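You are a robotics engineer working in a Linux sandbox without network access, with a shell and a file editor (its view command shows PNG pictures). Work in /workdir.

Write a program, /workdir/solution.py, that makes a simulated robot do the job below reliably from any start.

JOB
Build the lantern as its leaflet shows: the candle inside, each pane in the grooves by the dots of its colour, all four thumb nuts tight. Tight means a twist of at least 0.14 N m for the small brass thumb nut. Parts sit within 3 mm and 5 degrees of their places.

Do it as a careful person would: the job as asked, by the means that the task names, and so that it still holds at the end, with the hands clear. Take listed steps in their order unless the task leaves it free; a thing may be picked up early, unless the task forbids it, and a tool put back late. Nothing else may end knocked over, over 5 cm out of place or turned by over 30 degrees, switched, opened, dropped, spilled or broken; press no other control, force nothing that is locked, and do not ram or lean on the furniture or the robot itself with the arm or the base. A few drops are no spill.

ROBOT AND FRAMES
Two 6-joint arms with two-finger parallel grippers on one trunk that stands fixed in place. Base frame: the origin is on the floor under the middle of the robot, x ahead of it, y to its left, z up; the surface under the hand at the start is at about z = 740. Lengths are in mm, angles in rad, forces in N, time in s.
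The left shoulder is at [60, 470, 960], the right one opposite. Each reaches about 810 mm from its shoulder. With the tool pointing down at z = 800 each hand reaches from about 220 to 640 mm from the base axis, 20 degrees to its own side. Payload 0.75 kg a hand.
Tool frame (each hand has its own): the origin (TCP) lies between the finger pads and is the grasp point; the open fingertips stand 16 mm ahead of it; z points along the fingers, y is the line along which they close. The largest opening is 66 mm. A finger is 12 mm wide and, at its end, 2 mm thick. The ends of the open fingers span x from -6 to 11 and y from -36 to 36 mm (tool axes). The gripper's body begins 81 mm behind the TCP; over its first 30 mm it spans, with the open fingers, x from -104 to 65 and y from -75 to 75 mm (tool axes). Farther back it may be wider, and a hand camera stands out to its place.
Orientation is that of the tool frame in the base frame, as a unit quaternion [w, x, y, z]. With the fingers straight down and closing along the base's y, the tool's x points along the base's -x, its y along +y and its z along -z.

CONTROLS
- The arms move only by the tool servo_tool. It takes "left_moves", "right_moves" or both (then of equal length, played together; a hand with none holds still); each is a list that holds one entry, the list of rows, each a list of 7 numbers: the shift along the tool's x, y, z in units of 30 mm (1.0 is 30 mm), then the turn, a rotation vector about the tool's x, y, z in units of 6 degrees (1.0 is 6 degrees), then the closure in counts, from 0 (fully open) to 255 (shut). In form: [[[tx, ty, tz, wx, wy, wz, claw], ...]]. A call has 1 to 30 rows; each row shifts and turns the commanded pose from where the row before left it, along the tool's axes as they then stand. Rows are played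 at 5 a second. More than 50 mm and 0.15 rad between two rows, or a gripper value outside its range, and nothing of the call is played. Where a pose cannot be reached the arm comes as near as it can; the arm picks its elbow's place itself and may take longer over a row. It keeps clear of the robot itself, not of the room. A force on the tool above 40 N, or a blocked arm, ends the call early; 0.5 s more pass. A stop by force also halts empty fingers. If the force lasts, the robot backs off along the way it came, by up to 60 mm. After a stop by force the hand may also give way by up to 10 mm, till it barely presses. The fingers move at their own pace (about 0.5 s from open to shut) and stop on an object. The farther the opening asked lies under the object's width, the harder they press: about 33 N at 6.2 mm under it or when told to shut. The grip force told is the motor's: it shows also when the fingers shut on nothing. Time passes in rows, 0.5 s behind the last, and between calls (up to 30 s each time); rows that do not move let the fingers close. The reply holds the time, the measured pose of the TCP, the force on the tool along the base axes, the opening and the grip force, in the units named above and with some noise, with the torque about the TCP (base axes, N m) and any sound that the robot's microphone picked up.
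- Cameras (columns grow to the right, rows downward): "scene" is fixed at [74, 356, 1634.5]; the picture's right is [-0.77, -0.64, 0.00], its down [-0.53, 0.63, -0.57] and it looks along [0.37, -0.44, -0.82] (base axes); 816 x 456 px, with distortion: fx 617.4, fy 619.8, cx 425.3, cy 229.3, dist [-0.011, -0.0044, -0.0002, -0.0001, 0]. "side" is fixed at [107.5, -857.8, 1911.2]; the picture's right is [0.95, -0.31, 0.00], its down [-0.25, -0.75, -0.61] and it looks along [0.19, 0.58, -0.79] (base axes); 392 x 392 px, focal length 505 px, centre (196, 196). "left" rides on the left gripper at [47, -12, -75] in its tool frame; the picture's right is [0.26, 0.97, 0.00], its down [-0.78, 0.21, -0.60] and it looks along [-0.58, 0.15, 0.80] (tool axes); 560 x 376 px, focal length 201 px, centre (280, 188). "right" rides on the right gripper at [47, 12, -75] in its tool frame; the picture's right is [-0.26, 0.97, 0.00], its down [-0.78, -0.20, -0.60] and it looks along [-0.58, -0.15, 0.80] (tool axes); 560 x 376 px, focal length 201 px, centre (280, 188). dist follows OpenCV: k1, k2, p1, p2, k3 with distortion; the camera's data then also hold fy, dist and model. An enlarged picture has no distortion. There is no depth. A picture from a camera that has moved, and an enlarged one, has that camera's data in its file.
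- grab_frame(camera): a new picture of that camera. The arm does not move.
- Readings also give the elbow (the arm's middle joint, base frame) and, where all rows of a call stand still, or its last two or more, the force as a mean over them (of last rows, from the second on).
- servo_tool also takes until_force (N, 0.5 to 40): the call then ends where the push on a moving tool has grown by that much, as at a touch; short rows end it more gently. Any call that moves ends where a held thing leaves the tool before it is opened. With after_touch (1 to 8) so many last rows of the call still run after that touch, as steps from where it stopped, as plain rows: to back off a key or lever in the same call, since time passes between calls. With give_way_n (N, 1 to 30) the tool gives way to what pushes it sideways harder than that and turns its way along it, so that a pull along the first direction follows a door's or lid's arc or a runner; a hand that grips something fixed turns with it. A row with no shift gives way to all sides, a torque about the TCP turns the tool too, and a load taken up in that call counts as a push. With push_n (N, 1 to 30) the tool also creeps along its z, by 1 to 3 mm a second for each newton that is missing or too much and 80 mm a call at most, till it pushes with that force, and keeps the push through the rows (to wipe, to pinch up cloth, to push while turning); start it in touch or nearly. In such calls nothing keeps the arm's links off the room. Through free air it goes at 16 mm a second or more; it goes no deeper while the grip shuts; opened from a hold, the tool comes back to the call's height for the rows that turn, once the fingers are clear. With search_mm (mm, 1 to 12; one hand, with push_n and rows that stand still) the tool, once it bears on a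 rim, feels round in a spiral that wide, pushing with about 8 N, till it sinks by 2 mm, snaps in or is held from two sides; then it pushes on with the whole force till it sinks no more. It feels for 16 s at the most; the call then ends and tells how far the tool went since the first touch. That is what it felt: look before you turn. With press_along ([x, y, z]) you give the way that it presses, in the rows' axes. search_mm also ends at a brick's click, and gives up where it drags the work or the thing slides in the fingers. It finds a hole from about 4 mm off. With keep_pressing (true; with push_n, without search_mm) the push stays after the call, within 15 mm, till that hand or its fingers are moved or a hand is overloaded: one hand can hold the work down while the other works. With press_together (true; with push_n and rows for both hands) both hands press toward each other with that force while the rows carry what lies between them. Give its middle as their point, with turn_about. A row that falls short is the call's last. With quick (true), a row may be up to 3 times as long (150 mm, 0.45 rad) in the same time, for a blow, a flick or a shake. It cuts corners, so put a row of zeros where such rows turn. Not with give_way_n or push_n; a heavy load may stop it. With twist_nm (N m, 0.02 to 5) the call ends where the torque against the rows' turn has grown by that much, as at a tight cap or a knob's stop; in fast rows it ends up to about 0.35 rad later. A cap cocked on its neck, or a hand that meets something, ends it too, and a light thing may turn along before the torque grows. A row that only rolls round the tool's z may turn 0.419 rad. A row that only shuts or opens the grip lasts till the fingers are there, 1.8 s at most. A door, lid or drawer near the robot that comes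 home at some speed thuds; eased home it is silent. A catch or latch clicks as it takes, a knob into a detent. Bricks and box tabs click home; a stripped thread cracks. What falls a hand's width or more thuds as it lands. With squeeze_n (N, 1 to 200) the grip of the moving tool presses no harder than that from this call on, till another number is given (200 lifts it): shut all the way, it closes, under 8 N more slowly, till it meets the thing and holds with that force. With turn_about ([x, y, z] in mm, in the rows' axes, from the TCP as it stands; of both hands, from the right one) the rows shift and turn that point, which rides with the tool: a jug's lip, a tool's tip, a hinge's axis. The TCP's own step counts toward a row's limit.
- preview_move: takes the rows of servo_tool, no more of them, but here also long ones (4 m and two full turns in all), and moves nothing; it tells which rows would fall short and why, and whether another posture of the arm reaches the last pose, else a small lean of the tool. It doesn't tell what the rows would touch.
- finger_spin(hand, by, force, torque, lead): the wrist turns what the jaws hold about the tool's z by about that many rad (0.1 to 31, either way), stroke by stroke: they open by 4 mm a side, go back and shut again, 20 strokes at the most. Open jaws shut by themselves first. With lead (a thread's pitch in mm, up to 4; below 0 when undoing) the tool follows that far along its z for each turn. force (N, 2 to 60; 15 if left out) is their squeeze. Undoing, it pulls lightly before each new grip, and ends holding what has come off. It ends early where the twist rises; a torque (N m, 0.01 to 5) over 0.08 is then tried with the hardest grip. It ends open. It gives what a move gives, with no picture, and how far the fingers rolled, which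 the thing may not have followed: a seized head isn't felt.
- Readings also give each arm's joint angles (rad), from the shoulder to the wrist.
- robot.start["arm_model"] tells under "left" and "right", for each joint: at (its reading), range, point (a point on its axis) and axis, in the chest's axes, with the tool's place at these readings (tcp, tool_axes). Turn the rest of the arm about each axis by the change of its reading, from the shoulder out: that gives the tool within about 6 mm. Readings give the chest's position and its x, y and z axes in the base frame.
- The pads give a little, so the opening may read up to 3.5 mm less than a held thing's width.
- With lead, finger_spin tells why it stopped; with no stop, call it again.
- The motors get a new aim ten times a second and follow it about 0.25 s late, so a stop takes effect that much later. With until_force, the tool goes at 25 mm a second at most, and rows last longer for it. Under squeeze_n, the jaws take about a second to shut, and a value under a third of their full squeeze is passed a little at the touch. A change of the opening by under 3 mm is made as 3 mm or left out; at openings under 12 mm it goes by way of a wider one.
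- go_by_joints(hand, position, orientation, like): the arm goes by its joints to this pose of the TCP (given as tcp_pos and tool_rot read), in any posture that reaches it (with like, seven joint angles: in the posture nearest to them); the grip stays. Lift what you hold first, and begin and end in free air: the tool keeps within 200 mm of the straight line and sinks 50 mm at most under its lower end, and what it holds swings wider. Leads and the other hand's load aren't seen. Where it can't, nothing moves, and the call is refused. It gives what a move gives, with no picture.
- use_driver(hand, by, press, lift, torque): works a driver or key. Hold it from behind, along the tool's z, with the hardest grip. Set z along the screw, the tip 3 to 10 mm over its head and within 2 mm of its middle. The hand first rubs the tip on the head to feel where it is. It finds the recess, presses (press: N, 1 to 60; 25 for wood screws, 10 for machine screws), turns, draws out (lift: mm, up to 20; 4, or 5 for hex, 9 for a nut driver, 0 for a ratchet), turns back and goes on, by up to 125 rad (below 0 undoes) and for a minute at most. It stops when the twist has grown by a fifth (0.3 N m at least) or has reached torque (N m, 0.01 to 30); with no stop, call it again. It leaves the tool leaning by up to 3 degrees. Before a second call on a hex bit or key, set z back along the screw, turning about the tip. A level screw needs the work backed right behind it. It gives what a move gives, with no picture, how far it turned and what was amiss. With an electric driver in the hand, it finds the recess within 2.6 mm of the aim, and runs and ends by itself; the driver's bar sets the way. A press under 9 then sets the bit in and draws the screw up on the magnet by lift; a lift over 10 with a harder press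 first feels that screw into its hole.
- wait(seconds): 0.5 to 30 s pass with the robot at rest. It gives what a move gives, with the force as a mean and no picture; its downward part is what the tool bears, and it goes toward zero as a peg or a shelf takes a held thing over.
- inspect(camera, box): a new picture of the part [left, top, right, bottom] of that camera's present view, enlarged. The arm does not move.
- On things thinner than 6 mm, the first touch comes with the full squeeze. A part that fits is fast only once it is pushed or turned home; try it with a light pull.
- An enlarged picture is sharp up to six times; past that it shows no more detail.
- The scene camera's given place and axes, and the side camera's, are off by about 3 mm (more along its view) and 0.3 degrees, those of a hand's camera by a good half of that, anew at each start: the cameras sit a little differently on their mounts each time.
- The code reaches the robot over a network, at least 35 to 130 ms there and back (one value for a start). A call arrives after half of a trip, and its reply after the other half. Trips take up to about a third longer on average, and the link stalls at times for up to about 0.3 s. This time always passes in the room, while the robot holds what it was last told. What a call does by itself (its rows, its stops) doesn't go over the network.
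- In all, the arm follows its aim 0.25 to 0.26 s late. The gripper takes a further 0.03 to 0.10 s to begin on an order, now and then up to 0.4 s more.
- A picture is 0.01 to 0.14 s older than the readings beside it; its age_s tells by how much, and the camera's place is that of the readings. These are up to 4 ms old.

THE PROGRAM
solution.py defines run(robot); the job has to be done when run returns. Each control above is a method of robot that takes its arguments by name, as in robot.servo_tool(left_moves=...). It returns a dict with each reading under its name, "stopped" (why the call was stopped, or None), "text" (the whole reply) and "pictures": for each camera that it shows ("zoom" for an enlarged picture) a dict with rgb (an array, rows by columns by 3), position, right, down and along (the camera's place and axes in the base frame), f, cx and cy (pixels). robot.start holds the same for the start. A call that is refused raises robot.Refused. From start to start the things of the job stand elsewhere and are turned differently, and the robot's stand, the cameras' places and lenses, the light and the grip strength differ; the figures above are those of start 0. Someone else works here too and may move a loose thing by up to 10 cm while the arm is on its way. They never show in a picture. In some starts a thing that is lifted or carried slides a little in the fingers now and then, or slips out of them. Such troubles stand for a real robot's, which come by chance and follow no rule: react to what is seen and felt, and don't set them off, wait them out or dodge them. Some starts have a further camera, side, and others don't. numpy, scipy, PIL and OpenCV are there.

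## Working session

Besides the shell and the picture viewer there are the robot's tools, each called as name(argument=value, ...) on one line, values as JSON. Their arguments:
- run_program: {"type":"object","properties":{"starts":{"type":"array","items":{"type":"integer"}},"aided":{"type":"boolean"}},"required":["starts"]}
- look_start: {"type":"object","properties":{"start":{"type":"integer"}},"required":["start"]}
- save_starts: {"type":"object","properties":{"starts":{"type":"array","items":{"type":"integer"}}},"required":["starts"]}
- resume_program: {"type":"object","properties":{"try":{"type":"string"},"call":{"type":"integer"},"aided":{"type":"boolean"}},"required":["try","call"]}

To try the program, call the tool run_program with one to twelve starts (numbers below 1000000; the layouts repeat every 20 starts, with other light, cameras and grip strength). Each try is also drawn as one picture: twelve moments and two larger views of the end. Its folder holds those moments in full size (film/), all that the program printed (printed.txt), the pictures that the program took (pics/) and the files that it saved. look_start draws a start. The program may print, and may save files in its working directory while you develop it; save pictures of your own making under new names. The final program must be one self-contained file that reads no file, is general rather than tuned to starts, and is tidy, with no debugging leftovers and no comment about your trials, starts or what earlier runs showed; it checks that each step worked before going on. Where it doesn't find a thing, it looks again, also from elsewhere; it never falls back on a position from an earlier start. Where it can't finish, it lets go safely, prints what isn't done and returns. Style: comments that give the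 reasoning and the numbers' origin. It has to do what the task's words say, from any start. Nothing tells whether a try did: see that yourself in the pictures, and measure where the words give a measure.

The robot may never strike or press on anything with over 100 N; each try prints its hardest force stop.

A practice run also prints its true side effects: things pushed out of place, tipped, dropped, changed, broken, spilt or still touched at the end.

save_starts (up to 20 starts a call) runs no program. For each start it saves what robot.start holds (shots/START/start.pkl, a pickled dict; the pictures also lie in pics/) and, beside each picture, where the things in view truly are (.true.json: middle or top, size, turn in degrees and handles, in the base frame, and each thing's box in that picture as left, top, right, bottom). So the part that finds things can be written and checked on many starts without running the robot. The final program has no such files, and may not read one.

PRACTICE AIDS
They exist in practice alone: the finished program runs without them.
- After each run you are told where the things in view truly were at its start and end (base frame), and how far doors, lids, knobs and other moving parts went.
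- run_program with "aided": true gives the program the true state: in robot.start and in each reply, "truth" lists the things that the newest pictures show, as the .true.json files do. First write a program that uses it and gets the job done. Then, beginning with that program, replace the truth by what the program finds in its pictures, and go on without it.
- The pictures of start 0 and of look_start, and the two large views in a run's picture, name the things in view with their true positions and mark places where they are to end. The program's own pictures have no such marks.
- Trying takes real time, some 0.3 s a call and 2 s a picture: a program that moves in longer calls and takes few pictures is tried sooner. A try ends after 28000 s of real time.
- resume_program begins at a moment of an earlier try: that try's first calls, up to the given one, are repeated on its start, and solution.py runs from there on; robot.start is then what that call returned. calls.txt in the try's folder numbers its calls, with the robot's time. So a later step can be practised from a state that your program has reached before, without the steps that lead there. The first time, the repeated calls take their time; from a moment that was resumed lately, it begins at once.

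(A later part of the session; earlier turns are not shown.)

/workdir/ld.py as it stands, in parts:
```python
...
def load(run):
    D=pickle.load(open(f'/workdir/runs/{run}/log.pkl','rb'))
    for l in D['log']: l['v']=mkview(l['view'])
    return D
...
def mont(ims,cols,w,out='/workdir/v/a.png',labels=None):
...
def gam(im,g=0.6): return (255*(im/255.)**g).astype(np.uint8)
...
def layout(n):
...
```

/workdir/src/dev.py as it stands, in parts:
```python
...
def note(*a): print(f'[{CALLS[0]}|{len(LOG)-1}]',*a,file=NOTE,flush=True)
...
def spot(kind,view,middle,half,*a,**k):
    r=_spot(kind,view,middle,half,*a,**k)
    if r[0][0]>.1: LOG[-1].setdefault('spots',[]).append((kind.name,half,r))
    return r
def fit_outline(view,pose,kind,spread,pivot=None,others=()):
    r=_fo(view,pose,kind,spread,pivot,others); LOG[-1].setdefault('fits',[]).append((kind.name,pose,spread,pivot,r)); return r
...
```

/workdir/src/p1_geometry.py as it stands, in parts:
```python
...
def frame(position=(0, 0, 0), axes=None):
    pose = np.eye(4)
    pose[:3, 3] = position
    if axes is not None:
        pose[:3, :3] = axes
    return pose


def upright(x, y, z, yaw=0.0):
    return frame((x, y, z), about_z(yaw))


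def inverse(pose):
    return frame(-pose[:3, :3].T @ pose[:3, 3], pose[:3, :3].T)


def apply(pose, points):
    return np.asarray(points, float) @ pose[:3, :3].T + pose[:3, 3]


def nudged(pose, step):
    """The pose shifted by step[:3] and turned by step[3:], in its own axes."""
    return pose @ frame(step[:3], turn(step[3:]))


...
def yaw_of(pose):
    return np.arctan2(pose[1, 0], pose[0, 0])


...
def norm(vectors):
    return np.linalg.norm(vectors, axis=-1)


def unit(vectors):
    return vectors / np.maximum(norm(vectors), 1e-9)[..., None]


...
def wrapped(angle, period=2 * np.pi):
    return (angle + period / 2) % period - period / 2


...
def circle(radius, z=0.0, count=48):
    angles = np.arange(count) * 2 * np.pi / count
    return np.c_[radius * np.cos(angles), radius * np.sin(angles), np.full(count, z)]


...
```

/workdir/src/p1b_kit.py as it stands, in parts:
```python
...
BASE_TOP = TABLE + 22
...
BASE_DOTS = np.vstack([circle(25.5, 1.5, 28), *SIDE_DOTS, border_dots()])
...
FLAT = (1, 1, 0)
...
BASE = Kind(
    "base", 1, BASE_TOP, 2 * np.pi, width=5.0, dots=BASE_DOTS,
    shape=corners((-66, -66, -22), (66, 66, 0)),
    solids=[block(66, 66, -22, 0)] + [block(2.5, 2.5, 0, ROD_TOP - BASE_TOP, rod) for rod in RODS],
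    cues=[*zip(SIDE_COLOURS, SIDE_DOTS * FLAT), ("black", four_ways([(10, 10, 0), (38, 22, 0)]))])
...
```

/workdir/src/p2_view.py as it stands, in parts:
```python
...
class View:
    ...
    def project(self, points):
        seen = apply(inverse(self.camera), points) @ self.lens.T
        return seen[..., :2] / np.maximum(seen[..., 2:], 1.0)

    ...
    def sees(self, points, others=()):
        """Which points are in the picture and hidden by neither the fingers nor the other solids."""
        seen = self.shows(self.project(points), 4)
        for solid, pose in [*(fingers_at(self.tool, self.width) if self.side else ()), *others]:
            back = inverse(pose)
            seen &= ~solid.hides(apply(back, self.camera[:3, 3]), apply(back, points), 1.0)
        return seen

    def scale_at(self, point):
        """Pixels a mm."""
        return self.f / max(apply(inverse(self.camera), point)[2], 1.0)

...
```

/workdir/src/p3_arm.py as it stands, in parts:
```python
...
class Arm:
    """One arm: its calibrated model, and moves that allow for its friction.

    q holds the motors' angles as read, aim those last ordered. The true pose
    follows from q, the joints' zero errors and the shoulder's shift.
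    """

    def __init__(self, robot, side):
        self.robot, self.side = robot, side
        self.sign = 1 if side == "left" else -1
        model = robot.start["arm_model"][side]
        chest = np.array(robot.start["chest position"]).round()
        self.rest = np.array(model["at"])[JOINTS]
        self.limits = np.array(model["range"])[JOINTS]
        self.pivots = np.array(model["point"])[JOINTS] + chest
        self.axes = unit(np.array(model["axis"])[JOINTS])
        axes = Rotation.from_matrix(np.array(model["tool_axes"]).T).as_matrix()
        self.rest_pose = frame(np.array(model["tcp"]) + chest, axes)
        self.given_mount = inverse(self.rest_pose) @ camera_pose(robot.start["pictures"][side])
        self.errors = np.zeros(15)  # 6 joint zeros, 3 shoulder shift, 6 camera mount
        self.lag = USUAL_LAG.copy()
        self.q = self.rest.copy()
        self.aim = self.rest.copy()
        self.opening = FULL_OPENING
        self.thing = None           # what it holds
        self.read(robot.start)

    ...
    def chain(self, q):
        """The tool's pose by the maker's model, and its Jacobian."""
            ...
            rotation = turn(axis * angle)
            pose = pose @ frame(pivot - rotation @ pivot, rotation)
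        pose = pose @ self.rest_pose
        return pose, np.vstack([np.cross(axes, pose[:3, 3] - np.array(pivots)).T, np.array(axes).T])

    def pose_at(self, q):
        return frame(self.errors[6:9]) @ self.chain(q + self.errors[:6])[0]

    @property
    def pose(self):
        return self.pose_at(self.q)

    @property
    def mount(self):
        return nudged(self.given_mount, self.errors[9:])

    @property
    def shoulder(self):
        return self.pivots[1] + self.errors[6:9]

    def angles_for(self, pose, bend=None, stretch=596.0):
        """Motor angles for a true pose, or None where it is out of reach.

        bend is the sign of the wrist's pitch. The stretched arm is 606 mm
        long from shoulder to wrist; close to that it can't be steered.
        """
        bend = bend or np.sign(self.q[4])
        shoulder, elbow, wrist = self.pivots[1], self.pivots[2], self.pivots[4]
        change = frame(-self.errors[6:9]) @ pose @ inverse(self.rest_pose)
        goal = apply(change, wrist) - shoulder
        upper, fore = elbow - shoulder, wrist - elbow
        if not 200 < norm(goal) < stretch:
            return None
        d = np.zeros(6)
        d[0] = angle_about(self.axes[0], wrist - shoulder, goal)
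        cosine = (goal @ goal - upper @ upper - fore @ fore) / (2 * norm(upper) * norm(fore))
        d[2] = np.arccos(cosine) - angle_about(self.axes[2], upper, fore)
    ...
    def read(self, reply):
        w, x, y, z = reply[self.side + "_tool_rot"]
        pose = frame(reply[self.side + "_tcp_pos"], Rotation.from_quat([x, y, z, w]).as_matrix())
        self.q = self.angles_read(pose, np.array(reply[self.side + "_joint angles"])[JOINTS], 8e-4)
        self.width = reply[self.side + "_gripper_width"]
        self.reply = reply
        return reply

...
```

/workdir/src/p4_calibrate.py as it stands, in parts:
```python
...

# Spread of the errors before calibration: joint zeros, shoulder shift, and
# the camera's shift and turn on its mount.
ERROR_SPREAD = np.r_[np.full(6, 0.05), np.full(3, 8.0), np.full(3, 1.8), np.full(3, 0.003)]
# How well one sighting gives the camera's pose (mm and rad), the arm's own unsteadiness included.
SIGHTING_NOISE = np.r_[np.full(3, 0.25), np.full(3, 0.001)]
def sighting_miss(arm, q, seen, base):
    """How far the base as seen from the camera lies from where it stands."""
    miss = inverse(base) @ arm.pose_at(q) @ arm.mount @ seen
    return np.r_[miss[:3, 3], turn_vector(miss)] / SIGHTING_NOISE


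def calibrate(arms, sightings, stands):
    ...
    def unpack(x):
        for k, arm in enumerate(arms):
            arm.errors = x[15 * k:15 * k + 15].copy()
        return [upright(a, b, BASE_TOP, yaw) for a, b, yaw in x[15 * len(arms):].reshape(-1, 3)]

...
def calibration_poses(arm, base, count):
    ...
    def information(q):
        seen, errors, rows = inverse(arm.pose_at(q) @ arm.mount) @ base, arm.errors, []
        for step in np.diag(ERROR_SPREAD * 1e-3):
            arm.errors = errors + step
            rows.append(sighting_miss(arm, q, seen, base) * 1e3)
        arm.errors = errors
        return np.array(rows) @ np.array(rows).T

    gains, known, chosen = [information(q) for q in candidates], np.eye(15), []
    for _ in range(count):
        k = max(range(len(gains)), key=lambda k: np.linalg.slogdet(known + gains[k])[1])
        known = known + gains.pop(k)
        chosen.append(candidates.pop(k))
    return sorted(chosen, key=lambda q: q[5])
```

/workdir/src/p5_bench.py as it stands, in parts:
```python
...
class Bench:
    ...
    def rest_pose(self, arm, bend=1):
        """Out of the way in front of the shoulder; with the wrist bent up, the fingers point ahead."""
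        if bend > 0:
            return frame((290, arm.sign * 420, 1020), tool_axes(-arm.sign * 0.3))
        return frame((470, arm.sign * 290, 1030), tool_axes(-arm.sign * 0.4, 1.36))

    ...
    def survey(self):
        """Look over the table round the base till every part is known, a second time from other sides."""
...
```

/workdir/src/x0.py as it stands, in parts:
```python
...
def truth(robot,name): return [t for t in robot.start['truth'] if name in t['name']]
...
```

run_program(starts=[22,24,31,36,35,33])

```text
start 22: the program ran to its end; ended at 151 s after 98 calls; force stops 0; side effects: none; picture: runs/010_start22/film.png
truly, at the start (base frame, mm): weighted lantern base middle [430.0, 69.0, 812.0], turned 100.0 degrees; grooved post middle [495.0, -137.0, 800.0], turned -90.0 degrees; grooved post middle [495.0, -189.0, 800.0], turned -90.0 degrees; grooved post middle [495.0, -241.0, 800.0], turned -90.0 degrees; grooved post middle [495.0, -293.0, 800.0], turned -90.0 degrees; red pane middle [470.0, 296.0, 798.0], turned 3.0 degrees; yellow pane middle [467.0, 346.0, 798.0], turned 3.0 degrees; blue pane middle [475.0, 196.0, 798.0], turned 3.0 degrees; green pane middle [472.0, 246.0, 798.0], turned 3.0 degrees; battery candle middle [328.0, 290.0, 761.0], turned 37.0 degrees; lantern roof middle [345.0, -354.0, 759.0], turned 29.0 degrees; small brass thumb nut middle [323.0, -27.0, 748.0], turned -149.0 degrees; small brass thumb nut middle [356.0, -124.0, 748.0], turned -133.0 degrees; small brass thumb nut middle [486.0, -61.0, 748.0], turned 91.0 degrees; small brass thumb nut middle [309.0, -119.0, 748.0], turned -40.0 degrees; post holder middle [495.0, -215.0, 753.0], turned -90.0 degrees
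truly, at the end (base frame, mm): weighted lantern base middle [430.0, 69.0, 812.0], turned 100.0 degrees; grooved post middle [495.0, -137.0, 800.0], turned -90.0 degrees; grooved post middle [495.0, -189.0, 800.0], turned -90.0 degrees; grooved post middle [495.0, -241.0, 800.0], turned -90.0 degrees; grooved post middle [495.0, -293.0, 800.0], turned -90.0 degrees; red pane middle [470.0, 296.0, 798.0], turned 3.0 degrees; yellow pane middle [467.0, 346.0, 798.0], turned 3.0 degrees; blue pane middle [475.0, 196.0, 798.0], turned 3.0 degrees; green pane middle [472.0, 246.0, 798.0], turned 3.0 degrees; battery candle middle [328.0, 290.0, 761.0], turned 37.0 degrees; lantern roof middle [345.0, -354.0, 759.0], turned 29.0 degrees; small brass thumb nut middle [323.0, -27.0, 748.0], turned -149.0 degrees; small brass thumb nut middle [356.0, -124.0, 748.0], turned -133.0 degrees; small brass thumb nut middle [486.0, -61.0, 748.0], turned 91.0 degrees; small brass thumb nut middle [309.0, -119.0, 748.0], turned -40.0 degrees; large brass thumb nut middle [280.0, 605.0, 749.0], turned 90.0 degrees
res [0.71 0.71 1.23 0.53 0.26 0.18] 14 49.4
150.4 62

start 24: the program ran to its end; ended at 176 s after 121 calls; force stops 0; side effects: none; picture: runs/010_start24/film.png
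truly, at the start (base frame, mm): weighted lantern base middle [493.0, 48.0, 812.0], turned -83.0 degrees; grooved post middle [550.0, -185.0, 800.0], turned -92.0 degrees; grooved post middle [549.0, -237.0, 800.0], turned -92.0 degrees; grooved post middle [547.0, -289.0, 800.0], turned -92.0 degrees; grooved post middle [546.0, -341.0, 800.0], turned -92.0 degrees; red pane middle [446.0, 316.0, 798.0], turned 24.0 degrees; yellow pane middle [426.0, 362.0, 798.0], turned 24.0 degrees; blue pane middle [487.0, 225.0, 798.0], turned 24.0 degrees; green pane middle [467.0, 271.0, 798.0], turned 24.0 degrees; battery candle middle [367.0, 95.0, 761.0], turned -20.0 degrees; lantern roof middle [417.0, -299.0, 759.0], turned -95.0 degrees; small brass thumb nut middle [468.0, -72.0, 748.0], turned -39.0 degrees; small brass thumb nut middle [348.0, -85.0, 748.0], turned 133.0 degrees; small brass thumb nut middle [378.0, 36.0, 748.0], turned -151.0 degrees; small brass thumb nut middle [545.0, -125.0, 748.0], turned 177.0 degrees; pane holder middle [456.0, 293.0, 753.0], turned -66.0 degrees
truly, at the end (base frame, mm): weighted lantern base middle [493.0, 48.0, 812.0], turned -83.0 degrees; grooved post middle [550.0, -185.0, 800.0], turned -92.0 degrees; grooved post middle [549.0, -237.0, 800.0], turned -92.0 degrees; grooved post middle [547.0, -289.0, 800.0], turned -92.0 degrees; grooved post middle [546.0, -341.0, 800.0], turned -92.0 degrees; red pane middle [446.0, 316.0, 798.0], turned 24.0 degrees; yellow pane middle [426.0, 362.0, 798.0], turned 24.0 degrees; blue pane middle [487.0, 225.0, 798.0], turned 24.0 degrees; green pane middle [467.0, 271.0, 798.0], turned 24.0 degrees; battery candle middle [367.0, 95.0, 761.0], turned -20.0 degrees; lantern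 roof middle [417.0, -299.0, 759.0], turned -95.0 degrees; small brass thumb nut middle [468.0, -72.0, 748.0], turned -39.0 degrees; small brass thumb nut middle [348.0, -85.0, 748.0], turned 133.0 degrees; small brass thumb nut middle [378.0, 36.0, 748.0], turned -151.0 degrees; small brass thumb nut middle [545.0, -125.0, 748.0], turned 177.0 degrees; large brass thumb nut middle [330.0, 555.0, 749.0], turned 90.0 degrees
res [2.32 1.17 0.96 0.53 0.42 0.17] 15 49.3
not found: nut

start 31: the program ran to its end; ended at 150 s after 110 calls; force stops 0; side effects: none; picture: runs/010_start31/film.png
truly, at the start (base frame, mm): weighted lantern base middle [444.0, -164.0, 812.0], turned 170.0 degrees; grooved post middle [485.0, -372.0, 800.0], turned -87.0 degrees; grooved post middle [488.0, -424.0, 800.0], turned -87.0 degrees; grooved post middle [491.0, -476.0, 800.0], turned -87.0 degrees; grooved post middle [494.0, -528.0, 800.0], turned -87.0 degrees; red pane middle [435.0, 121.0, 798.0], turned 16.0 degrees; yellow pane middle [422.0, 169.0, 798.0], turned 16.0 degrees; blue pane middle [462.0, 25.0, 798.0], turned 16.0 degrees; green pane middle [448.0, 73.0, 798.0], turned 16.0 degrees; battery candle middle [314.0, -27.0, 761.0], turned 140.0 degrees; lantern roof middle [332.0, -504.0, 759.0], turned -85.0 degrees; small brass thumb nut middle [316.0, -188.0, 748.0], turned -57.0 degrees; small brass thumb nut middle [297.0, -398.0, 748.0], turned 132.0 degrees; small brass thumb nut middle [372.0, -271.0, 748.0], turned -33.0 degrees; small brass thumb nut middle [484.0, -287.0, 748.0], turned 120.0 degrees; pane holder middle [442.0, 97.0, 753.0], turned -74.0 degrees
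truly, at the end (base frame, mm): weighted lantern base middle [444.0, -164.0, 812.0], turned 170.0 degrees; grooved post middle [485.0, -372.0, 800.0], turned -87.0 degrees; grooved post middle [488.0, -424.0, 800.0], turned -87.0 degrees; grooved post middle [491.0, -476.0, 800.0], turned -87.0 degrees; grooved post middle [494.0, -528.0, 800.0], turned -87.0 degrees; red pane middle [435.0, 121.0, 798.0], turned 16.0 degrees; yellow pane middle [422.0, 169.0, 798.0], turned 16.0 degrees; blue pane middle [462.0, 25.0, 798.0], turned 16.0 degrees; green pane middle [448.0, 73.0, 798.0], turned 16.0 degrees; battery candle middle [314.0, -27.0, 761.0], turned 140.0 degrees; lantern roof middle [332.0, -504.0, 759.0], turned -85.0 degrees; small brass thumb nut middle [316.0, -188.0, 748.0], turned -57.0 degrees; small brass thumb nut middle [297.0, -398.0, 748.0], turned 132.0 degrees; small brass thumb nut middle [372.0, -271.0, 748.0], turned -33.0 degrees; small brass thumb nut middle [484.0, -287.0, 748.0], turned 120.0 degrees; large brass thumb nut middle [280.0, 405.0, 749.0], turned 90.0 degrees
res [0.27 0.32 0.38 0.12 0.2  0.21] 10 48.3
149.1 72

start 36: the program ran to its end; ended at 135 s after 86 calls; force stops 0; side effects: none; picture: runs/010_start36/film.png
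truly, at the start (base frame, mm): weighted lantern base middle [476.0, -162.0, 812.0], turned -94.0 degrees; grooved post middle [597.0, -267.0, 800.0], turned -90.0 degrees; grooved post middle [597.0, -319.0, 800.0], turned -90.0 degrees; grooved post middle [597.0, -371.0, 800.0], turned -90.0 degrees; grooved post middle [597.0, -423.0, 800.0], turned -90.0 degrees; red pane middle [538.0, 69.0, 798.0], turned 8.0 degrees; yellow pane middle [531.0, 118.0, 798.0], turned 8.0 degrees; blue pane middle [553.0, -30.0, 798.0], turned 8.0 degrees; green pane middle [546.0, 19.0, 798.0], turned 8.0 degrees; battery candle middle [411.0, 26.0, 761.0], turned -134.0 degrees; lantern roof middle [459.0, -516.0, 759.0], turned -10.0 degrees; small brass thumb nut middle [525.0, -344.0, 748.0], turned 104.0 degrees; small brass thumb nut middle [422.0, -331.0, 748.0], turned 15.0 degrees; small brass thumb nut middle [585.0, -165.0, 748.0], turned 73.0 degrees; small brass thumb nut middle [465.0, -288.0, 748.0], turned 127.0 degrees; small teal petal middle [384.0, 589.0, 745.0], turned -92.0 degrees
truly, at the end (base frame, mm): weighted lantern base middle [476.0, -162.0, 812.0], turned -94.0 degrees; grooved post middle [597.0, -267.0, 800.0], turned -90.0 degrees; grooved post middle [597.0, -319.0, 800.0], turned -90.0 degrees; grooved post middle [597.0, -371.0, 800.0], turned -90.0 degrees; grooved post middle [597.0, -423.0, 800.0], turned -90.0 degrees; red pane middle [538.0, 69.0, 798.0], turned 8.0 degrees; yellow pane middle [531.0, 118.0, 798.0], turned 8.0 degrees; blue pane middle [553.0, -30.0, 798.0], turned 8.0 degrees; green pane middle [546.0, 19.0, 798.0], turned 8.0 degrees; battery candle middle [411.0, 26.0, 761.0], turned -134.0 degrees; lantern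 roof middle [459.0, -516.0, 759.0], turned -10.0 degrees; small brass thumb nut middle [525.0, -344.0, 748.0], turned 104.0 degrees; small brass thumb nut middle [422.0, -331.0, 748.0], turned 15.0 degrees; small brass thumb nut middle [585.0, -165.0, 748.0], turned 73.0 degrees; small brass thumb nut middle [465.0, -288.0, 748.0], turned 127.0 degrees; small purple petal middle [304.0, 467.0, 745.0], turned -88.0 degrees
res [0.86 0.46 0.53 0.33 0.16 0.1 ] 15 48.5
116.5 54

start 35: the program ran to its end; ended at 163 s after 107 calls; force stops 0; side effects: none; picture: runs/010_start35/film.png
truly, at the start (base frame, mm): weighted lantern base middle [358.0, 54.0, 812.0], turned 96.0 degrees; grooved post middle [436.0, -88.0, 800.0], turned -95.0 degrees; grooved post middle [431.0, -140.0, 800.0], turned -95.0 degrees; grooved post middle [426.0, -192.0, 800.0], turned -95.0 degrees; grooved post middle [421.0, -244.0, 800.0], turned -95.0 degrees; red pane middle [409.0, 285.0, 798.0], turned 4.0 degrees; yellow pane middle [405.0, 335.0, 798.0], turned 4.0 degrees; blue pane middle [415.0, 185.0, 798.0], turned 4.0 degrees; green pane middle [412.0, 235.0, 798.0], turned 4.0 degrees; battery candle middle [272.0, 169.0, 761.0], turned -111.0 degrees; lantern roof middle [293.0, -267.0, 759.0], turned 13.0 degrees; small brass thumb nut middle [247.0, 57.0, 748.0], turned 174.0 degrees; small brass thumb nut middle [271.0, -54.0, 748.0], turned -123.0 degrees; small brass thumb nut middle [327.0, -78.0, 748.0], turned 106.0 degrees; small brass thumb nut middle [319.0, -134.0, 748.0], turned 167.0 degrees; post holder middle [429.0, -166.0, 753.0], turned -95.0 degrees
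truly, at the end (base frame, mm): weighted lantern base middle [358.0, 54.0, 812.0], turned 96.0 degrees; grooved post middle [436.0, -88.0, 800.0], turned -95.0 degrees; grooved post middle [431.0, -140.0, 800.0], turned -95.0 degrees; grooved post middle [426.0, -192.0, 800.0], turned -95.0 degrees; grooved post middle [421.0, -244.0, 800.0], turned -95.0 degrees; red pane middle [409.0, 285.0, 798.0], turned 4.0 degrees; yellow pane middle [405.0, 335.0, 798.0], turned 4.0 degrees; blue pane middle [415.0, 185.0, 798.0], turned 4.0 degrees; green pane middle [412.0, 235.0, 798.0], turned 4.0 degrees; battery candle middle [272.0, 169.0, 761.0], turned -111.0 degrees; lantern roof middle [293.0, -267.0, 759.0], turned 13.0 degrees; small brass thumb nut middle [247.0, 57.0, 748.0], turned 174.0 degrees; small brass thumb nut middle [271.0, -54.0, 748.0], turned -123.0 degrees; small brass thumb nut middle [327.0, -78.0, 748.0], turned 106.0 degrees; small brass thumb nut middle [319.0, -134.0, 748.0], turned 167.0 degrees; red rosette middle [315.0, 605.0, 745.0], turned -90.0 degrees
res [0.82 1.49 1.2  0.33 0.26 0.11] 15 96.8
161.9 68

start 33: the program ran to its end; ended at 184 s after 134 calls; force stops 0; side effects: none; picture: runs/010_start33/film.png
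truly, at the start (base frame, mm): weighted lantern base middle [451.0, 62.0, 812.0], turned 104.0 degrees; grooved post middle [511.0, -189.0, 800.0], turned -80.0 degrees; grooved post middle [520.0, -240.0, 800.0], turned -80.0 degrees; grooved post middle [529.0, -291.0, 800.0], turned -80.0 degrees; grooved post middle [539.0, -342.0, 800.0], turned -80.0 degrees; red pane middle [531.0, 317.0, 798.0], turned 0.0 degrees; yellow pane middle [531.0, 367.0, 798.0], turned 0.0 degrees; blue pane middle [532.0, 217.0, 798.0], turned 0.0 degrees; green pane middle [531.0, 267.0, 798.0], turned 0.0 degrees; battery candle middle [360.0, 189.0, 761.0], turned -51.0 degrees; lantern roof middle [390.0, -309.0, 759.0], turned -91.0 degrees; small brass thumb nut middle [341.0, -22.0, 748.0], turned -4.0 degrees; small brass thumb nut middle [398.0, -138.0, 748.0], turned 52.0 degrees; small brass thumb nut middle [440.0, -59.0, 748.0], turned 62.0 degrees; small brass thumb nut middle [554.0, -88.0, 748.0], turned 77.0 degrees; pane holder middle [531.0, 292.0, 753.0], turned -90.0 degrees
truly, at the end (base frame, mm): weighted lantern base middle [451.0, 62.0, 812.0], turned 104.0 degrees; grooved post middle [511.0, -189.0, 800.0], turned -80.0 degrees; grooved post middle [520.0, -240.0, 800.0], turned -80.0 degrees; grooved post middle [529.0, -291.0, 800.0], turned -80.0 degrees; grooved post middle [539.0, -342.0, 800.0], turned -80.0 degrees; red pane middle [531.0, 317.0, 798.0], turned 0.0 degrees; yellow pane middle [531.0, 367.0, 798.0], turned 0.0 degrees; blue pane middle [532.0, 217.0, 798.0], turned 0.0 degrees; green pane middle [531.0, 267.0, 798.0], turned 0.0 degrees; battery candle middle [360.0, 189.0, 761.0], turned -51.0 degrees; lantern roof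 middle [390.0, -309.0, 759.0], turned -91.0 degrees; small brass thumb nut middle [341.0, -22.0, 748.0], turned -4.0 degrees; small brass thumb nut middle [398.0, -138.0, 748.0], turned 52.0 degrees; small brass thumb nut middle [440.0, -59.0, 748.0], turned 62.0 degrees; small brass thumb nut middle [554.0, -88.0, 748.0], turned 77.0 degrees; large brass thumb nut middle [330.0, 605.0, 749.0], turned 90.0 degrees
res [0.66 0.54 0.93 0.08 0.24 0.08] 15 50.9
not found: nut
```

```bash
cd /workdir
cat > ev.py <<'E'
from ld import *
for run in sys.argv[1:]:
    D=load(run); n=int(run.split('start')[1]); Ly=layout(n); W=D['stands'][0]@inverse(Ly[BASE][0]); K={k.name:k for k in Ly}
    out=[]
    for name,P in D['things'][1:]:
        if name not in K: out.append(f"{name} {P[:2,3].round()} {np.degrees(yaw_of(P)):.0f}"); continue
        k=K[name]; T=min((W@p for p in Ly[k]),key=lambda p:norm(p[:2,3]-P[:2,3]))
        out.append(f"{name[:4]} {norm(T[:2,3]-P[:2,3]):.1f}/{np.degrees(wrapped(yaw_of(T)-yaw_of(P),k.period or 1e-6)):.0f}")
    print(n,'; '.join(out))
    bad=[(i,f[0][:4],round(f[-1][1],2)) for i,l in enumerate(D['log']) for f in l.get('fits',[]) if f[-1][1]<.62]
    print('   low fits',bad)
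E
python3 ev.py 010_start{22,24,31,36,35,33}
```

```text
22 nut 1.1/-0; nut 1.1/0; post 1.8/0; post 1.5/0; nut 1.1/0; leaflet [556.  13.] -1; post 3.2/-0; post 3.1/0; roof 2.9/0; cand 2.9/-0; blue 1.8/1; gree 1.8/0; red  1.4/0; yell 2.1/0; nut 1.9/0
   low fits [(17, 'post', np.float64(0.33)), (18, 'post', np.float64(0.3)), (19, 'post', np.float64(0.34)), (20, 'nut', np.float64(0.58)), (21, 'nut', np.float64(0.47)), (22, 'nut', np.float64(0.54)), (26, 'cand', np.float64(0.18)), (27, 'cand', np.float64(0.09)), (28, 'nut', np.float64(0.51)), (30, 'cand', np.float64(0.13)), (31, 'cand', np.float64(0.14)), (35, 'cand', np.float64(0.26)), (38, 'cand', np.float64(0.16)), (39, 'cand', np.float64(0.2)), (42, 'cand', np.float64(0.25)), (43, 'cand', np.float64(0.28)), (52, 'nut', np.float64(0.19)), (53, 'nut', np.float64(0.25)), (54, 'nut', np.float64(0.22)), (58, 'nut', np.float64(0.19)), (59, 'nut', np.float64(0.12))]
24 nut 0.8/0; nut 0.8/0; post 1.0/-0; leaflet [599. -69.] -1; post 2.0/-0; post 3.5/-0; post 3.8/-1; roof 0.8/-1; cand 0.9/-0; blue 1.8/-0; gree 1.8/-0; yell 1.7/-1; red  1.6/-1; nut 1.6/0
   low fits [(17, 'post', np.float64(0.12)), (18, 'nut', np.float64(0.41)), (19, 'nut', np.float64(0.45)), (20, 'nut', np.float64(0.53)), (23, 'post', np.float64(0.4)), (26, 'post', np.float64(0.48)), (27, 'cand', np.float64(0.0)), (28, 'cand', np.float64(0.18)), (31, 'post', np.float64(0.44)), (36, 'cand', np.float64(0.19)), (37, 'cand', np.float64(0.19)), (40, 'cand', np.float64(0.3)), (41, 'cand', np.float64(0.27)), (44, 'nut', np.float64(0.47)), (45, 'nut', np.float64(0.14)), (52, 'nut', np.float64(0.18)), (53, 'nut', np.float64(0.19)), (54, 'nut', np.float64(0.22)), (59, 'nut', np.float64(0.53)), (61, 'nut', np.float64(0.15)), (73, 'nut', np.float64(0.29))]
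31 nut 0.4/0; nut 0.8/-0; post 1.0/-0; leaflet [ 550. -227.] 1; post 1.3/-0; post 1.6/-0; roof 1.9/-0; cand 0.4/-0; nut 0.7/0; blue 0.3/-0; yell 1.9/0; gree 0.4/0; red  0.9/-1; nut 1.0/0; post 1.2/-1
   low fits [(17, 'post', np.float64(0.28)), (18, 'nut', np.float64(0.45)), (19, 'nut', np.float64(0.46)), (21, 'nut', np.float64(0.58)), (23, 'post', np.float64(0.32)), (24, 'post', np.float64(0.47)), (25, 'cand', np.float64(0.11)), (26, 'cand', np.float64(0.14)), (28, 'post', np.float64(0.44)), (30, 'cand', np.float64(0.11)), (31, 'cand', np.float64(0.19)), (35, 'cand', np.float64(0.17)), (36, 'cand', np.float64(0.1)), (38, 'post', np.float64(0.32)), (39, 'cand', np.float64(0.16)), (40, 'cand', np.float64(0.13)), (43, 'post', np.float64(0.35)), (44, 'cand', np.float64(0.23)), (45, 'cand', np.float64(0.16)), (46, 'nut', np.float64(0.38)), (47, 'nut', np.float64(0.16)), (49, 'post', np.float64(0.26)), (50, 'post', np.float64(0.25)), (51, 'post', np.float64(0.36)), (52, 'post', np.float64(0.28)), (54, 'nut', np.float64(0.55)), (57, 'post', np.float64(0.3)), (60, 'nut', np.float64(0.3)), (65, 'post', np.float64(0.29)), (67, 'post', np.float64(0.3)), (69, 'nut', np.float64(0.59))]
36 nut 0.8/-0; nut 0.2/0; post 0.5/0; post 0.1/1; post 0.3/1; nut 1.7/0; post 6.6/-20; nut 0.6/0; leaflet [ 654. -213.] 1; roof 1.4/0; cand 2.8/-0; blue 9.8/2; gree 2.6/-0; yell 4.7/-0; red  5.0/-0
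   low fits [(17, 'post', np.float64(0.13)), (22, 'nut', np.float64(0.49)), (29, 'cand', np.float64(0.22)), (30, 'cand', np.float64(0.05)), (31, 'nut', np.float64(0.51)), (33, 'post', np.float64(0.55)), (34, 'cand', np.float64(0.13)), (35, 'cand', np.float64(0.06)), (36, 'nut', np.float64(0.6)), (40, 'cand', np.float64(0.22)), (41, 'cand', np.float64(0.28)), (43, 'cand', np.float64(0.27)), (44, 'cand', np.float64(0.32))]
35 nut 0.8/0; nut 0.7/0; nut 0.2/0; post 0.5/1; post 0.2/1; post 1.1/0; post 1.7/1; leaflet [497.  -6.] 1; roof 1.1/1; cand 1.9/0; blue 2.0/1; gree 1.6/1; red  1.2/1; yell 4.0/0; nut 1.2/-0
   low fits [(19, 'post', np.float64(0.11)), (20, 'post', np.float64(0.34)), (21, 'post', np.float64(0.12)), (22, 'cand', np.float64(0.24)), (23, 'cand', np.float64(0.24)), (24, 'nut', np.float64(0.54)), (25, 'nut', np.float64(0.49)), (26, 'nut', np.float64(0.55)), (32, 'cand', np.float64(0.17)), (33, 'cand', np.float64(0.21)), (36, 'cand', np.float64(0.13)), (37, 'cand', np.float64(0.18)), (39, 'cand', np.float64(0.17)), (42, 'cand', np.float64(0.18)), (43, 'cand', np.float64(0.22)), (46, 'cand', np.float64(0.2)), (47, 'cand', np.float64(0.33)), (53, 'red ', np.float64(0.45)), (57, 'nut', np.float64(0.24)), (58, 'nut', np.float64(0.21)), (59, 'nut', np.float64(0.19)), (60, 'nut', np.float64(0.28)), (64, 'nut', np.float64(0.21)), (65, 'nut', np.float64(0.23))]
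33 nut 1.0/-0; nut 0.9/-0; nut 1.4/0; leaflet [602.  23.] 1; post 3.9/1; post 3.1/-0; roof 2.9/-0; cand 1.0/-0; blue 1.1/1; gree 1.9/0; yell 1.8/0; red  1.9/-0; post 2.7/-3; post 2.8/0
   low fits [(17, 'post', np.float64(0.15)), (18, 'post', np.float64(0.33)), (20, 'nut', np.float64(0.56)), (22, 'nut', np.float64(0.49)), (24, 'post', np.float64(0.38)), (25, 'cand', np.float64(0.11)), (26, 'cand', np.float64(0.16)), (27, 'nut', np.float64(0.53)), (29, 'post', np.float64(0.38)), (30, 'cand', np.float64(0.11)), (31, 'cand', np.float64(0.17)), (34, 'post', np.float64(0.5)), (39, 'post', np.float64(0.43)), (40, 'post', np.float64(0.35)), (41, 'cand', np.float64(0.17)), (42, 'cand', np.float64(0.16)), (44, 'post', np.float64(0.49)), (45, 'post', np.float64(0.48)), (46, 'cand', np.float64(0.33)), (47, 'cand', np.float64(0.21)), (53, 'post', np.float64(0.25)), (61, 'post', np.float64(0.28)), (62, 'nut', np.float64(0.17)), (63, 'nut', np.float64(0.2)), (64, 'nut', np.float64(0.12)), (65, 'nut', np.float64(0.16)), (66, 'nut', np.float64(0.18)), (68, 'nut', np.float64(0.19)), (77, 'nut', np.float64(0.17)), (78, 'nut', np.float64(0.18)), (79, 'nut', np.float64(0.19)), (85, 'nut', np.float64(0.38)), (86, 'nut', np.float64(0.19))]
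```

```bash
cd /workdir && cat > t3.py <<'E'
from ld import *
for run in sys.argv[1:]:
    D=load(run); n=int(run.split('start')[1]); print(run)
    for i,l in enumerate(D['log']):
        if l['tag']!='cal' or 'dots' not in l: continue
        r=l['dots'][-1][-1]; v=l['v']
        if r is None: print(i,v.side,'none'); continue
        class R: start=pickle.load(open(f'shots/{n%20}/start.pkl','rb'))
        a=Arm(R,v.side); a.errors=D['errors'][v.side]
        m=sighting_miss(a,v.q,inverse(v.camera)@r[0],D['stands'][0])*SIGHTING_NOISE*[1,1,1,57,57,57]
        e=norm(v.project(apply(r[0],r[1]))-r[2])
        print(i,v.side,len(r[1]),round(float(np.sqrt((e**2).mean())),2),round(v.scale_at(r[0][:3,3]),1),m,v.q)
E
python3 t3.py 010_start24 010_start31
```

```text
010_start24
1 right 137 0.2 1.6 [-0.06 -1.44 -0.76 -0.37  0.11 -0.04] [ 1.01  0.19  1.46 -0.21  1.37  1.04]
2 right 155 0.16 1.3 [ 0.34  0.27 -0.59 -0.39  0.33  0.09] [ 0.66  0.35  1.21  0.12  1.51 -2.27]
3 right 128 0.23 2.1 [ 3.32 -0.03 -1.53 -0.15  0.14 -0.07] [ 0.42  0.02  2.01  0.87  0.68 -1.73]
4 right 78 0.24 2.0 [ 1.82 -1.64 -0.55 -0.29  0.27  0.03] [0.38 0.3  1.51 0.42 1.34 0.18]
5 right 135 0.22 2.1 [ 0.3   0.19  0.78 -0.18  0.03 -0.14] [ 1.44  0.36  1.52 -0.74  1.08  0.2 ]
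6 right 131 0.26 2.6 [ 1.4  -0.1   0.07 -0.11  0.02 -0.18] [ 1.23 -0.16  2.23 -0.78  0.57  0.67]
7 right 145 0.22 1.8 [-1.34  0.23 -0.11 -0.35  0.22  0.19] [ 1.16  0.76  0.69 -0.2   1.62  1.84]
8 right 129 0.2 1.8 [-1.52 -0.9  -0.12 -0.33  0.16 -0.04] [ 1.36  0.32  1.47 -0.43  1.23  2.17]
9 left 111 0.17 1.5 [-0.34  0.55 -0.32 -0.03 -0.26 -0.07] [ 0.23  0.1   1.8   0.33  0.96 -2.72]
10 left 140 0.17 1.6 [-1.34 -0.07 -1.86  0.01 -0.02  0.01] [ 0.09  0.21  1.77  0.84  1.23 -1.42]
11 left 125 0.25 2.0 [ 0.03  1.47  1.22 -0.11 -0.11 -0.03] [ 1.12 -0.01  1.86 -0.27  1.16 -0.72]
12 left 122 0.25 2.1 [-1.34  0.51 -0.15 -0.17  0.11  0.12] [ 1.06  0.01  1.97 -0.54  0.76  0.42]
13 left 148 0.3 2.2 [-1.23 -1.31 -0.71 -0.44  0.13 -0.02] [0.65 0.53 1.01 0.   1.61 0.5 ]
14 left 155 0.22 1.8 [-0.46 -0.74 -0.46 -0.5  -0.04  0.01] [ 1.03  0.64  0.83 -0.27  1.53  1.36]
15 left 161 0.26 2.1 [ 1.86 -0.36 -0.29 -0.57 -0.31 -0.04] [ 1.21  0.48  0.97 -0.24  1.62  2.61]
010_start31
1 right 153 0.24 1.9 [-0.52  0.91  0.36 -0.05  0.1  -0.03] [ 1.01  0.19  1.45 -0.22  1.38  1.04]
2 right none
3 right none
4 right 152 0.17 1.2 [-0.23 -0.67  0.39  0.01 -0.09 -0.09] [ 0.64  0.13  1.56  0.    1.46 -1.94]
5 right none
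6 right 143 0.17 1.5 [-0.81 -0.5   1.05 -0.13  0.12 -0.  ] [ 1.3  -0.07  1.72 -0.25  1.44  0.06]
7 right 135 0.31 2.9 [-0.82  1.12 -0.02 -0.11 -0.01 -0.31] [ 0.87 -0.59  2.5  -0.14  0.65  0.85]
8 right 172 0.22 1.8 [ 0.08  0.88  0.26 -0.08  0.04 -0.04] [0.76 0.38 1.12 0.   1.64 1.13]
9 left none
10 left none
11 left 117 0.19 1.7 [ 0.49  1.02  0.15  0.12 -0.01 -0.15] [ 1.38  0.62  0.92 -0.27  1.53 -0.54]
12 left 118 0.21 1.9 [ 0.69  0.25  0.76  0.07  0.09 -0.14] [ 1.3   0.1   1.86 -0.65  0.67  0.37]
13 left 145 0.19 1.7 [-0.26 -0.1   0.48  0.16 -0.04 -0.06] [0.7  0.55 0.94 0.42 1.42 0.54]
14 left 145 0.23 2.2 [-0.56  0.12  0.5  -0.03  0.25 -0.07] [ 1.46  0.78  0.76 -0.53  1.23  1.53]
15 left 138 0.2 1.7 [-0.57 -0.41  0.73 -0.13  0.1   0.06] [ 1.26  0.25  1.55 -0.24  0.82  2.08]
```

```bash
cd /workdir && cat runs/010_start24/pics/000_right.json | tr -d ' \n' | cut -c1-500; echo; for f in $(ls runs/010_start24/pics/*zoom.json | head -3); do cat $f | tr -d ' \n' | cut -c1-420; echo; done
cat > t4.py <<'E'
from ld import *
def data(run):
    D=load(run); n=int(run.split('start')[1]); out=[]
    for l in D['log']:
        if l['tag']=='cal' and 'dots' in l and l['dots'][-1][-1] is not None: out.append((l['v'],l['dots'][-1][-1]))
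    return D,n,out
if __name__=='__main__':
  for run in sys.argv[1:]:
    D,n,S=data(run)
    for side in ('right','left'):
        V=[(v,r) for v,r in S if v.side==side]
        def res(x,free):
            out=[]
            for i,(v,r) in enumerate(V):
                P=apply(inverse(v.camera)@nudged(r[0],x[5+6*i:11+6*i]),r[1]); uv=P[:,:2]/P[:,2:]
                k=x[:5]*free; uv=uv*(1+k[4]*(uv**2).sum(1,keepdims=True))*(1+k[:2])+k[2:4]
                out.append((uv*v.f+v.lens[:2,2]-r[2]).ravel())
            return np.concatenate(out+[x[:5]*.1])
        o=[]
        for free in ([0,0,0,0,0],[1,1,1,1,0],[1,1,1,1,1]):
            f=least_squares(res,np.zeros(5+6*len(V)),args=(np.array(free),),x_scale='jac'); o.append(f"{np.sqrt((f.fun**2).mean()):.3f} {(f.x[:5]*1000).round(1)}")
        print(run,side,*o)
E
python3 t4.py 010_start{22,24,31,36,35,33}
```

```text
{"position":[294.6,-78.2,1074.9],"right":[0.2538,0.9671,-0.0121],"down":[0.7812,-0.1975,0.5923],"along":[0.5704,-0.1598,-0.8056],"f":200.8,"cx":280.0,"cy":188.0,"age_s":0.051}

{"position":[263.7,-106.9,1089.4],"right":[0.2494,0.9665,0.0603],"down":[0.6065,-0.2045,0.7683],"along":[0.755,-0.155,-0.6373],"f":278.3,"cx":171.9,"cy":260.6,"age_s":0.033}

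{"position":[263.8,-106.6,1089.7],"right":[0.2491,0.9665,0.0617],"down":[0.6059,-0.2052,0.7686],"along":[0.7556,-0.1541,-0.6368],"f":539.2,"cx":-39.6,"cy":461.9,"age_s":0.032}

{"position":[462.8,-193.4,1098.8],"right":[-0.4584,-0.8806,-0.1197],"down":[-0.7056,0.2788,0.6514],"along":[-0.5403,0.3831,-0.7492],"f":411.8,"cx":506.7,"cy":385.6,"age_s":0.03}

010_start22 right 0.163 [0. 0. 0. 0. 0.] 0.163 [-0.  -0.9 -0.4  0.6 -0. ] 0.163 [-0.1 -1.1 -0.4  1.  -0.4]
010_start22 left 0.160 [0. 0. 0. 0. 0.] 0.158 [-2.4  3.5 -1.7 -7.4  0. ] 0.158 [-2.4  3.8 -1.8 -6.2 -1.1]
010_start24 right 0.152 [0. 0. 0. 0. 0.] 0.150 [-3.9 -4.5  1.2 -4.  -0. ] 0.150 [-3.8 -4.9  0.8 -1.2 -1.1]
010_start24 left 0.168 [0. 0. 0. 0. 0.] 0.166 [-3.2 -5.  -1.4  0.3 -0. ] 0.165 [-4.3 -4.9 -0.7  1.8 -2.1]
010_start31 right 0.158 [0. 0. 0. 0. 0.] 0.156 [-4.7 -1.6 -0.9 -5.9 -0. ] 0.156 [-4.7 -1.6 -0.9 -5.6 -0.2]
010_start31 left 0.145 [0. 0. 0. 0. 0.] 0.142 [-4.2 -2.9 -0.1 -7.6 -0. ] 0.142 [-4.8 -2.5 -0.9 -5.2 -2.6]
010_start36 right 0.155 [0. 0. 0. 0. 0.] 0.154 [-6.  -2.3 -0.2 -9.3 -0. ] 0.154 [-5.9 -2.5 -0.1 -7.5 -1. ]
010_start36 left 0.166 [0. 0. 0. 0. 0.] 0.164 [-0.5 -4.7  0.4  0.6 -0. ] 0.163 [-0.6 -4.  -0.6  7.  -5. ]
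010_start35 right 0.163 [0. 0. 0. 0. 0.] 0.163 [-2.3 -1.2  0.1 -3.5  0. ] 0.163 [-2.3 -1.3  0.1 -2.9 -0.3]
010_start35 left 0.157 [0. 0. 0. 0. 0.] 0.155 [-3.5 -4.6 -0.4 -2.  -0. ] 0.155 [-3.7 -5.  -0.3 -0.5 -1. ]
010_start33 right 0.148 [0. 0. 0. 0. 0.] 0.148 [ 1.1  0.3  0.3  1.7 -0. ] 0.148 [ 1.1  0.1  0.3  2.2 -0.2]
010_start33 left 0.153 [0. 0. 0. 0. 0.] 0.151 [-3.5 -1.7 -1.2 -4.5 -0. ] 0.151 [-3.6 -1.7 -1.1 -4.3 -0.2]
```

```bash
cd /workdir && cat > t5.py <<'E'
from t4 import *
def fitit(run,extra,verbose=False):
    D,n,S=data(run)
    class R: start=pickle.load(open(f'shots/{n%20}/start.pkl','rb'))
    out=[]
    for side in ('right','left'):
        a=Arm(R,side); V=[(v.q,inverse(v.camera)@r[0]) for v,r in S if v.side==side]
        prev=[V[0][0]]+[q for q,_ in V[:-1]]
        piv=a.pivots.copy(); rp=a.rest_pose.copy()
        def res(x):
            a.errors=x[:15]; B=upright(x[15],x[16],BASE_TOP,x[17]); e=x[18:]; o=[]
            for (q,seen),p in zip(V,prev):
                qq=q.copy()
                if extra=='scale': qq+=e*(q-a.rest)*.01
                if extra=='back': qq+=e*np.sign(q-p)*.005
                if extra=='flex':
                    T,J=a.chain(q); qq+=e*.02*J[2]/400
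                if extra=='tilt':
                    B2=nudged(B,np.r_[0,0,0,e[:2]*.01,0])
                else: B2=B
                if extra=='links':
                    u=unit(piv[2]-piv[1])*e[0]*3; f=unit(piv[4]-piv[2])*e[1]*3
                    a.pivots=piv.copy(); a.pivots[2:]+=u; a.pivots[4:]+=f; a.rest_pose=frame(u+f)@rp
                o.append(sighting_miss(a,qq,seen,B2))
            return np.r_[np.concatenate(o),x[:15]/ERROR_SPREAD,e]
        B=D['stands'][0]
        f=least_squares(res,np.r_[D['errors'][side],B[:2,3],yaw_of(B),np.zeros(6)],x_scale='jac')
        m=f.fun[:6*len(V)].reshape(-1,6)*SIGHTING_NOISE*[1,1,1,57,57,57]
        out.append(f"{np.sqrt((m[:,:3]**2).mean()):.2f}/{np.sqrt((m[:,3:]**2).mean()):.2f}"+(str(f.x[18:].round(1)) if extra else ''))
        if verbose: print(m)
    return out
for run in sys.argv[1:]:
    for extra in ('','tilt','flex','scale','back','links'): print(run[4:],extra,*fitit(run,extra))
E
python3 t5.py 010_start{24,22,35}
```

```text
start24  0.80/0.19 0.58/0.17
start24 tilt 0.20/0.06[-0.9  0.9  0.   0.   0.   0. ] 0.11/0.03[-0.8 -0.4  0.   0.   0.   0. ]
start24 flex 0.78/0.18[-0.  -0.3 -0.7 -0.1  0.4 -0. ] 0.55/0.16[-0.   0.3 -0.3  0.5 -0.   0. ]
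start24 scale 0.78/0.18[-0.5 -0.4 -0.4  0.1 -0.1 -0.1] 0.54/0.16[-0.1 -0.5 -0.2  0.4  0.  -0.1]
start24 back 0.68/0.15[-0.   0.3  0.9 -0.2  0.3 -0.1] 0.33/0.11[-0.1  0.   0.6 -0.1 -0.2 -0.5]
start24 links 0.76/0.17[-1.1 -0.9  0.   0.   0.   0. ] 0.58/0.17[0.3 0.  0.  0.  0.  0. ]
start22  0.31/0.07 0.57/0.19
start22 tilt 0.18/0.03[ 0.5 -0.1  0.   0.   0.   0. ] 0.24/0.05[ 1.1 -0.1  0.   0.   0.   0. ]
start22 flex 0.29/0.06[-0.   0.1 -0.1  0.3  0.1 -0. ] 0.55/0.14[-0.  -0.1 -0.4  0.8  0.6  0. ]
start22 scale 0.30/0.06[0.1 0.1 0.1 0.2 0.  0. ] 0.55/0.15[0.1 0.1 0.  0.7 0.1 0. ]
start22 back 0.29/0.07[-0.  -0.1 -0.1  0.   0.  -0.1] 0.53/0.17[-0.2  0.7  1.2 -0.2  0.7 -0.6]
start22 links 0.31/0.07[-0.1  0.   0.   0.   0.   0. ] 0.57/0.19[ 0.1 -0.   0.   0.   0.   0. ]
start35  0.64/0.14 0.36/0.11
start35 tilt 0.19/0.03[-0.9  0.7  0.   0.   0.   0. ] 0.11/0.03[-0.9  0.2  0.   0.   0.   0. ]
start35 flex 0.53/0.12[-0.   0.1  1.1 -0.  -0.2  0. ] 0.36/0.09[-0.   0.1 -0.1 -0.6 -0.2 -0. ]
start35 scale 0.50/0.11[-0.3  0.9  1.  -0.3  0.7 -0.1] 0.37/0.09[-0.1 -0.3 -0.  -0.4  0.1  0. ]
start35 back 0.50/0.13[-0.4  0.1  0.3 -0.  -0.1  0. ] 0.35/0.11[-0.1 -0.2 -0.3 -0.  -0.1  0. ]
start35 links 0.57/0.14[0.7 0.2 0.  0.  0.  0. ] 0.34/0.11[0.2 0.3 0.  0.  0.  0. ]
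```

```bash
cd /workdir && python3 - <<'E'
p='src/p3_arm.py'; s=open(p).read()
s=s.replace("self.errors = np.zeros(15)  # 6 joint zeros, 3 shoulder shift, 6 camera mount","self.errors = np.zeros(18)  # six each for the joints' zeros, the shoulder and the camera's mount")
s=s.replace("follows from q, the joints' zero errors and the shoulder's shift.","follows from q, the joints' zero errors and how the shoulder sits on the trunk.")
s=s.replace('''    def pose_at(self, q):
        return frame(self.errors[6:9]) @ self.chain''','''    @property
    def seat(self):
        return nudged(frame(self.pivots[1]), self.errors[6:12]) @ frame(-self.pivots[1])

    def pose_at(self, q):
        return self.seat @ self.chain''')
s=s.replace("self.errors[9:])","self.errors[12:])").replace("change = frame(-self.errors[6:9]) @ pose","change = inverse(self.seat) @ pose")
open(p,'w').write(s)
p='src/p4_calibrate.py'; s=open(p).read()
s=s.replace('''# Spread of the errors before calibration: joint zeros, shoulder shift, and
# the camera's shift and turn on its mount.
ERROR_SPREAD = np.r_[np.full(6, 0.05), np.full(3, 8.0), np.full(3, 1.8), np.full(3, 0.003)]''','''# Spread of the errors before calibration: the joints' zeros, the shoulder's
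# shift and turn, and the camera's shift and turn on its mount.
ERROR_SPREAD = np.repeat([0.05, 0.05, 8.0, 0.01, 1.8, 0.003], 3)''')
s=s.replace("x[15 * k:15 * k + 15]","x[18 * k:18 * k + 18]").replace("x[15 * len(arms):]","x[18 * len(arms):]").replace("np.eye(15)","np.eye(18)")
open(p,'w').write(s)
E
python3 - <<'E'
from ld import *
D=load('010_start31'); ims=[]
for i in (2,3,5,9,10):
    l=D['log'][i]; v=l['v']; im=gam(v.rgb).copy(); G=l['dots'][-1][1]
    for p in v.project(apply(G,BASE_DOTS[:60]*FLAT)): cv2.circle(im,tuple(p.round().astype(int)),2,(255,0,255),-1)
    ims.append(im); print(i,[(s[0],round(s[2][0][0],2)) for s in l.get('spots',[])])
for run,p in (('010_start24',(545,-125)),('010_start33',(554,-88))):
    D=load(run); n=int(run[-2:]); W=D['stands'][0]@inverse(layout(n)[BASE][0]); P=apply(W,(*p,748)); c=0
    for i,l in enumerate(D['log']):
        v=l['v']
        if l['tag']=='survey' and v.sees(P[None])[0] and (v.f<500 or any(f[0]=='nut' for f in l.get('fits',[]))):
            print(run,i,int(v.f),[(round(s,2)) for sp in l.get('spots',[]) if sp[0]=='nut' for s,T in sp[2] if norm(T[:2,3]-P[:2])<15],[round(f[-1][1],2) for f in l.get('fits',[])])
            if c<4 and len(ims)<12:
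                im=v.rgb.copy(); cv2.circle(im,tuple(v.project(P).astype(int)),int(20*v.scale_at(P)),(255,0,255),1); ims.append(im); c+=1
mont(ims,4,400)
E
```

```text
2 []
3 []
5 []
9 []
10 []
010_start24 16 422 [] []
010_start24 21 1208 [0.97] [np.float64(0.68)]
010_start24 22 389 [] []
010_start24 29 422 [] []
010_start24 35 424 [] []
010_start24 58 427 [0.47] []
010_start24 60 1198 [0.97] [np.float64(0.68)]
010_start24 62 428 [0.86] []
010_start24 63 440 [0.94] []
010_start33 23 401 [] []
010_start33 27 1198 [1.0] [np.float64(0.53)]
010_start33 28 421 [] []
010_start33 69 428 [] []
010_start33 72 441 [0.97, 0.05] []
```

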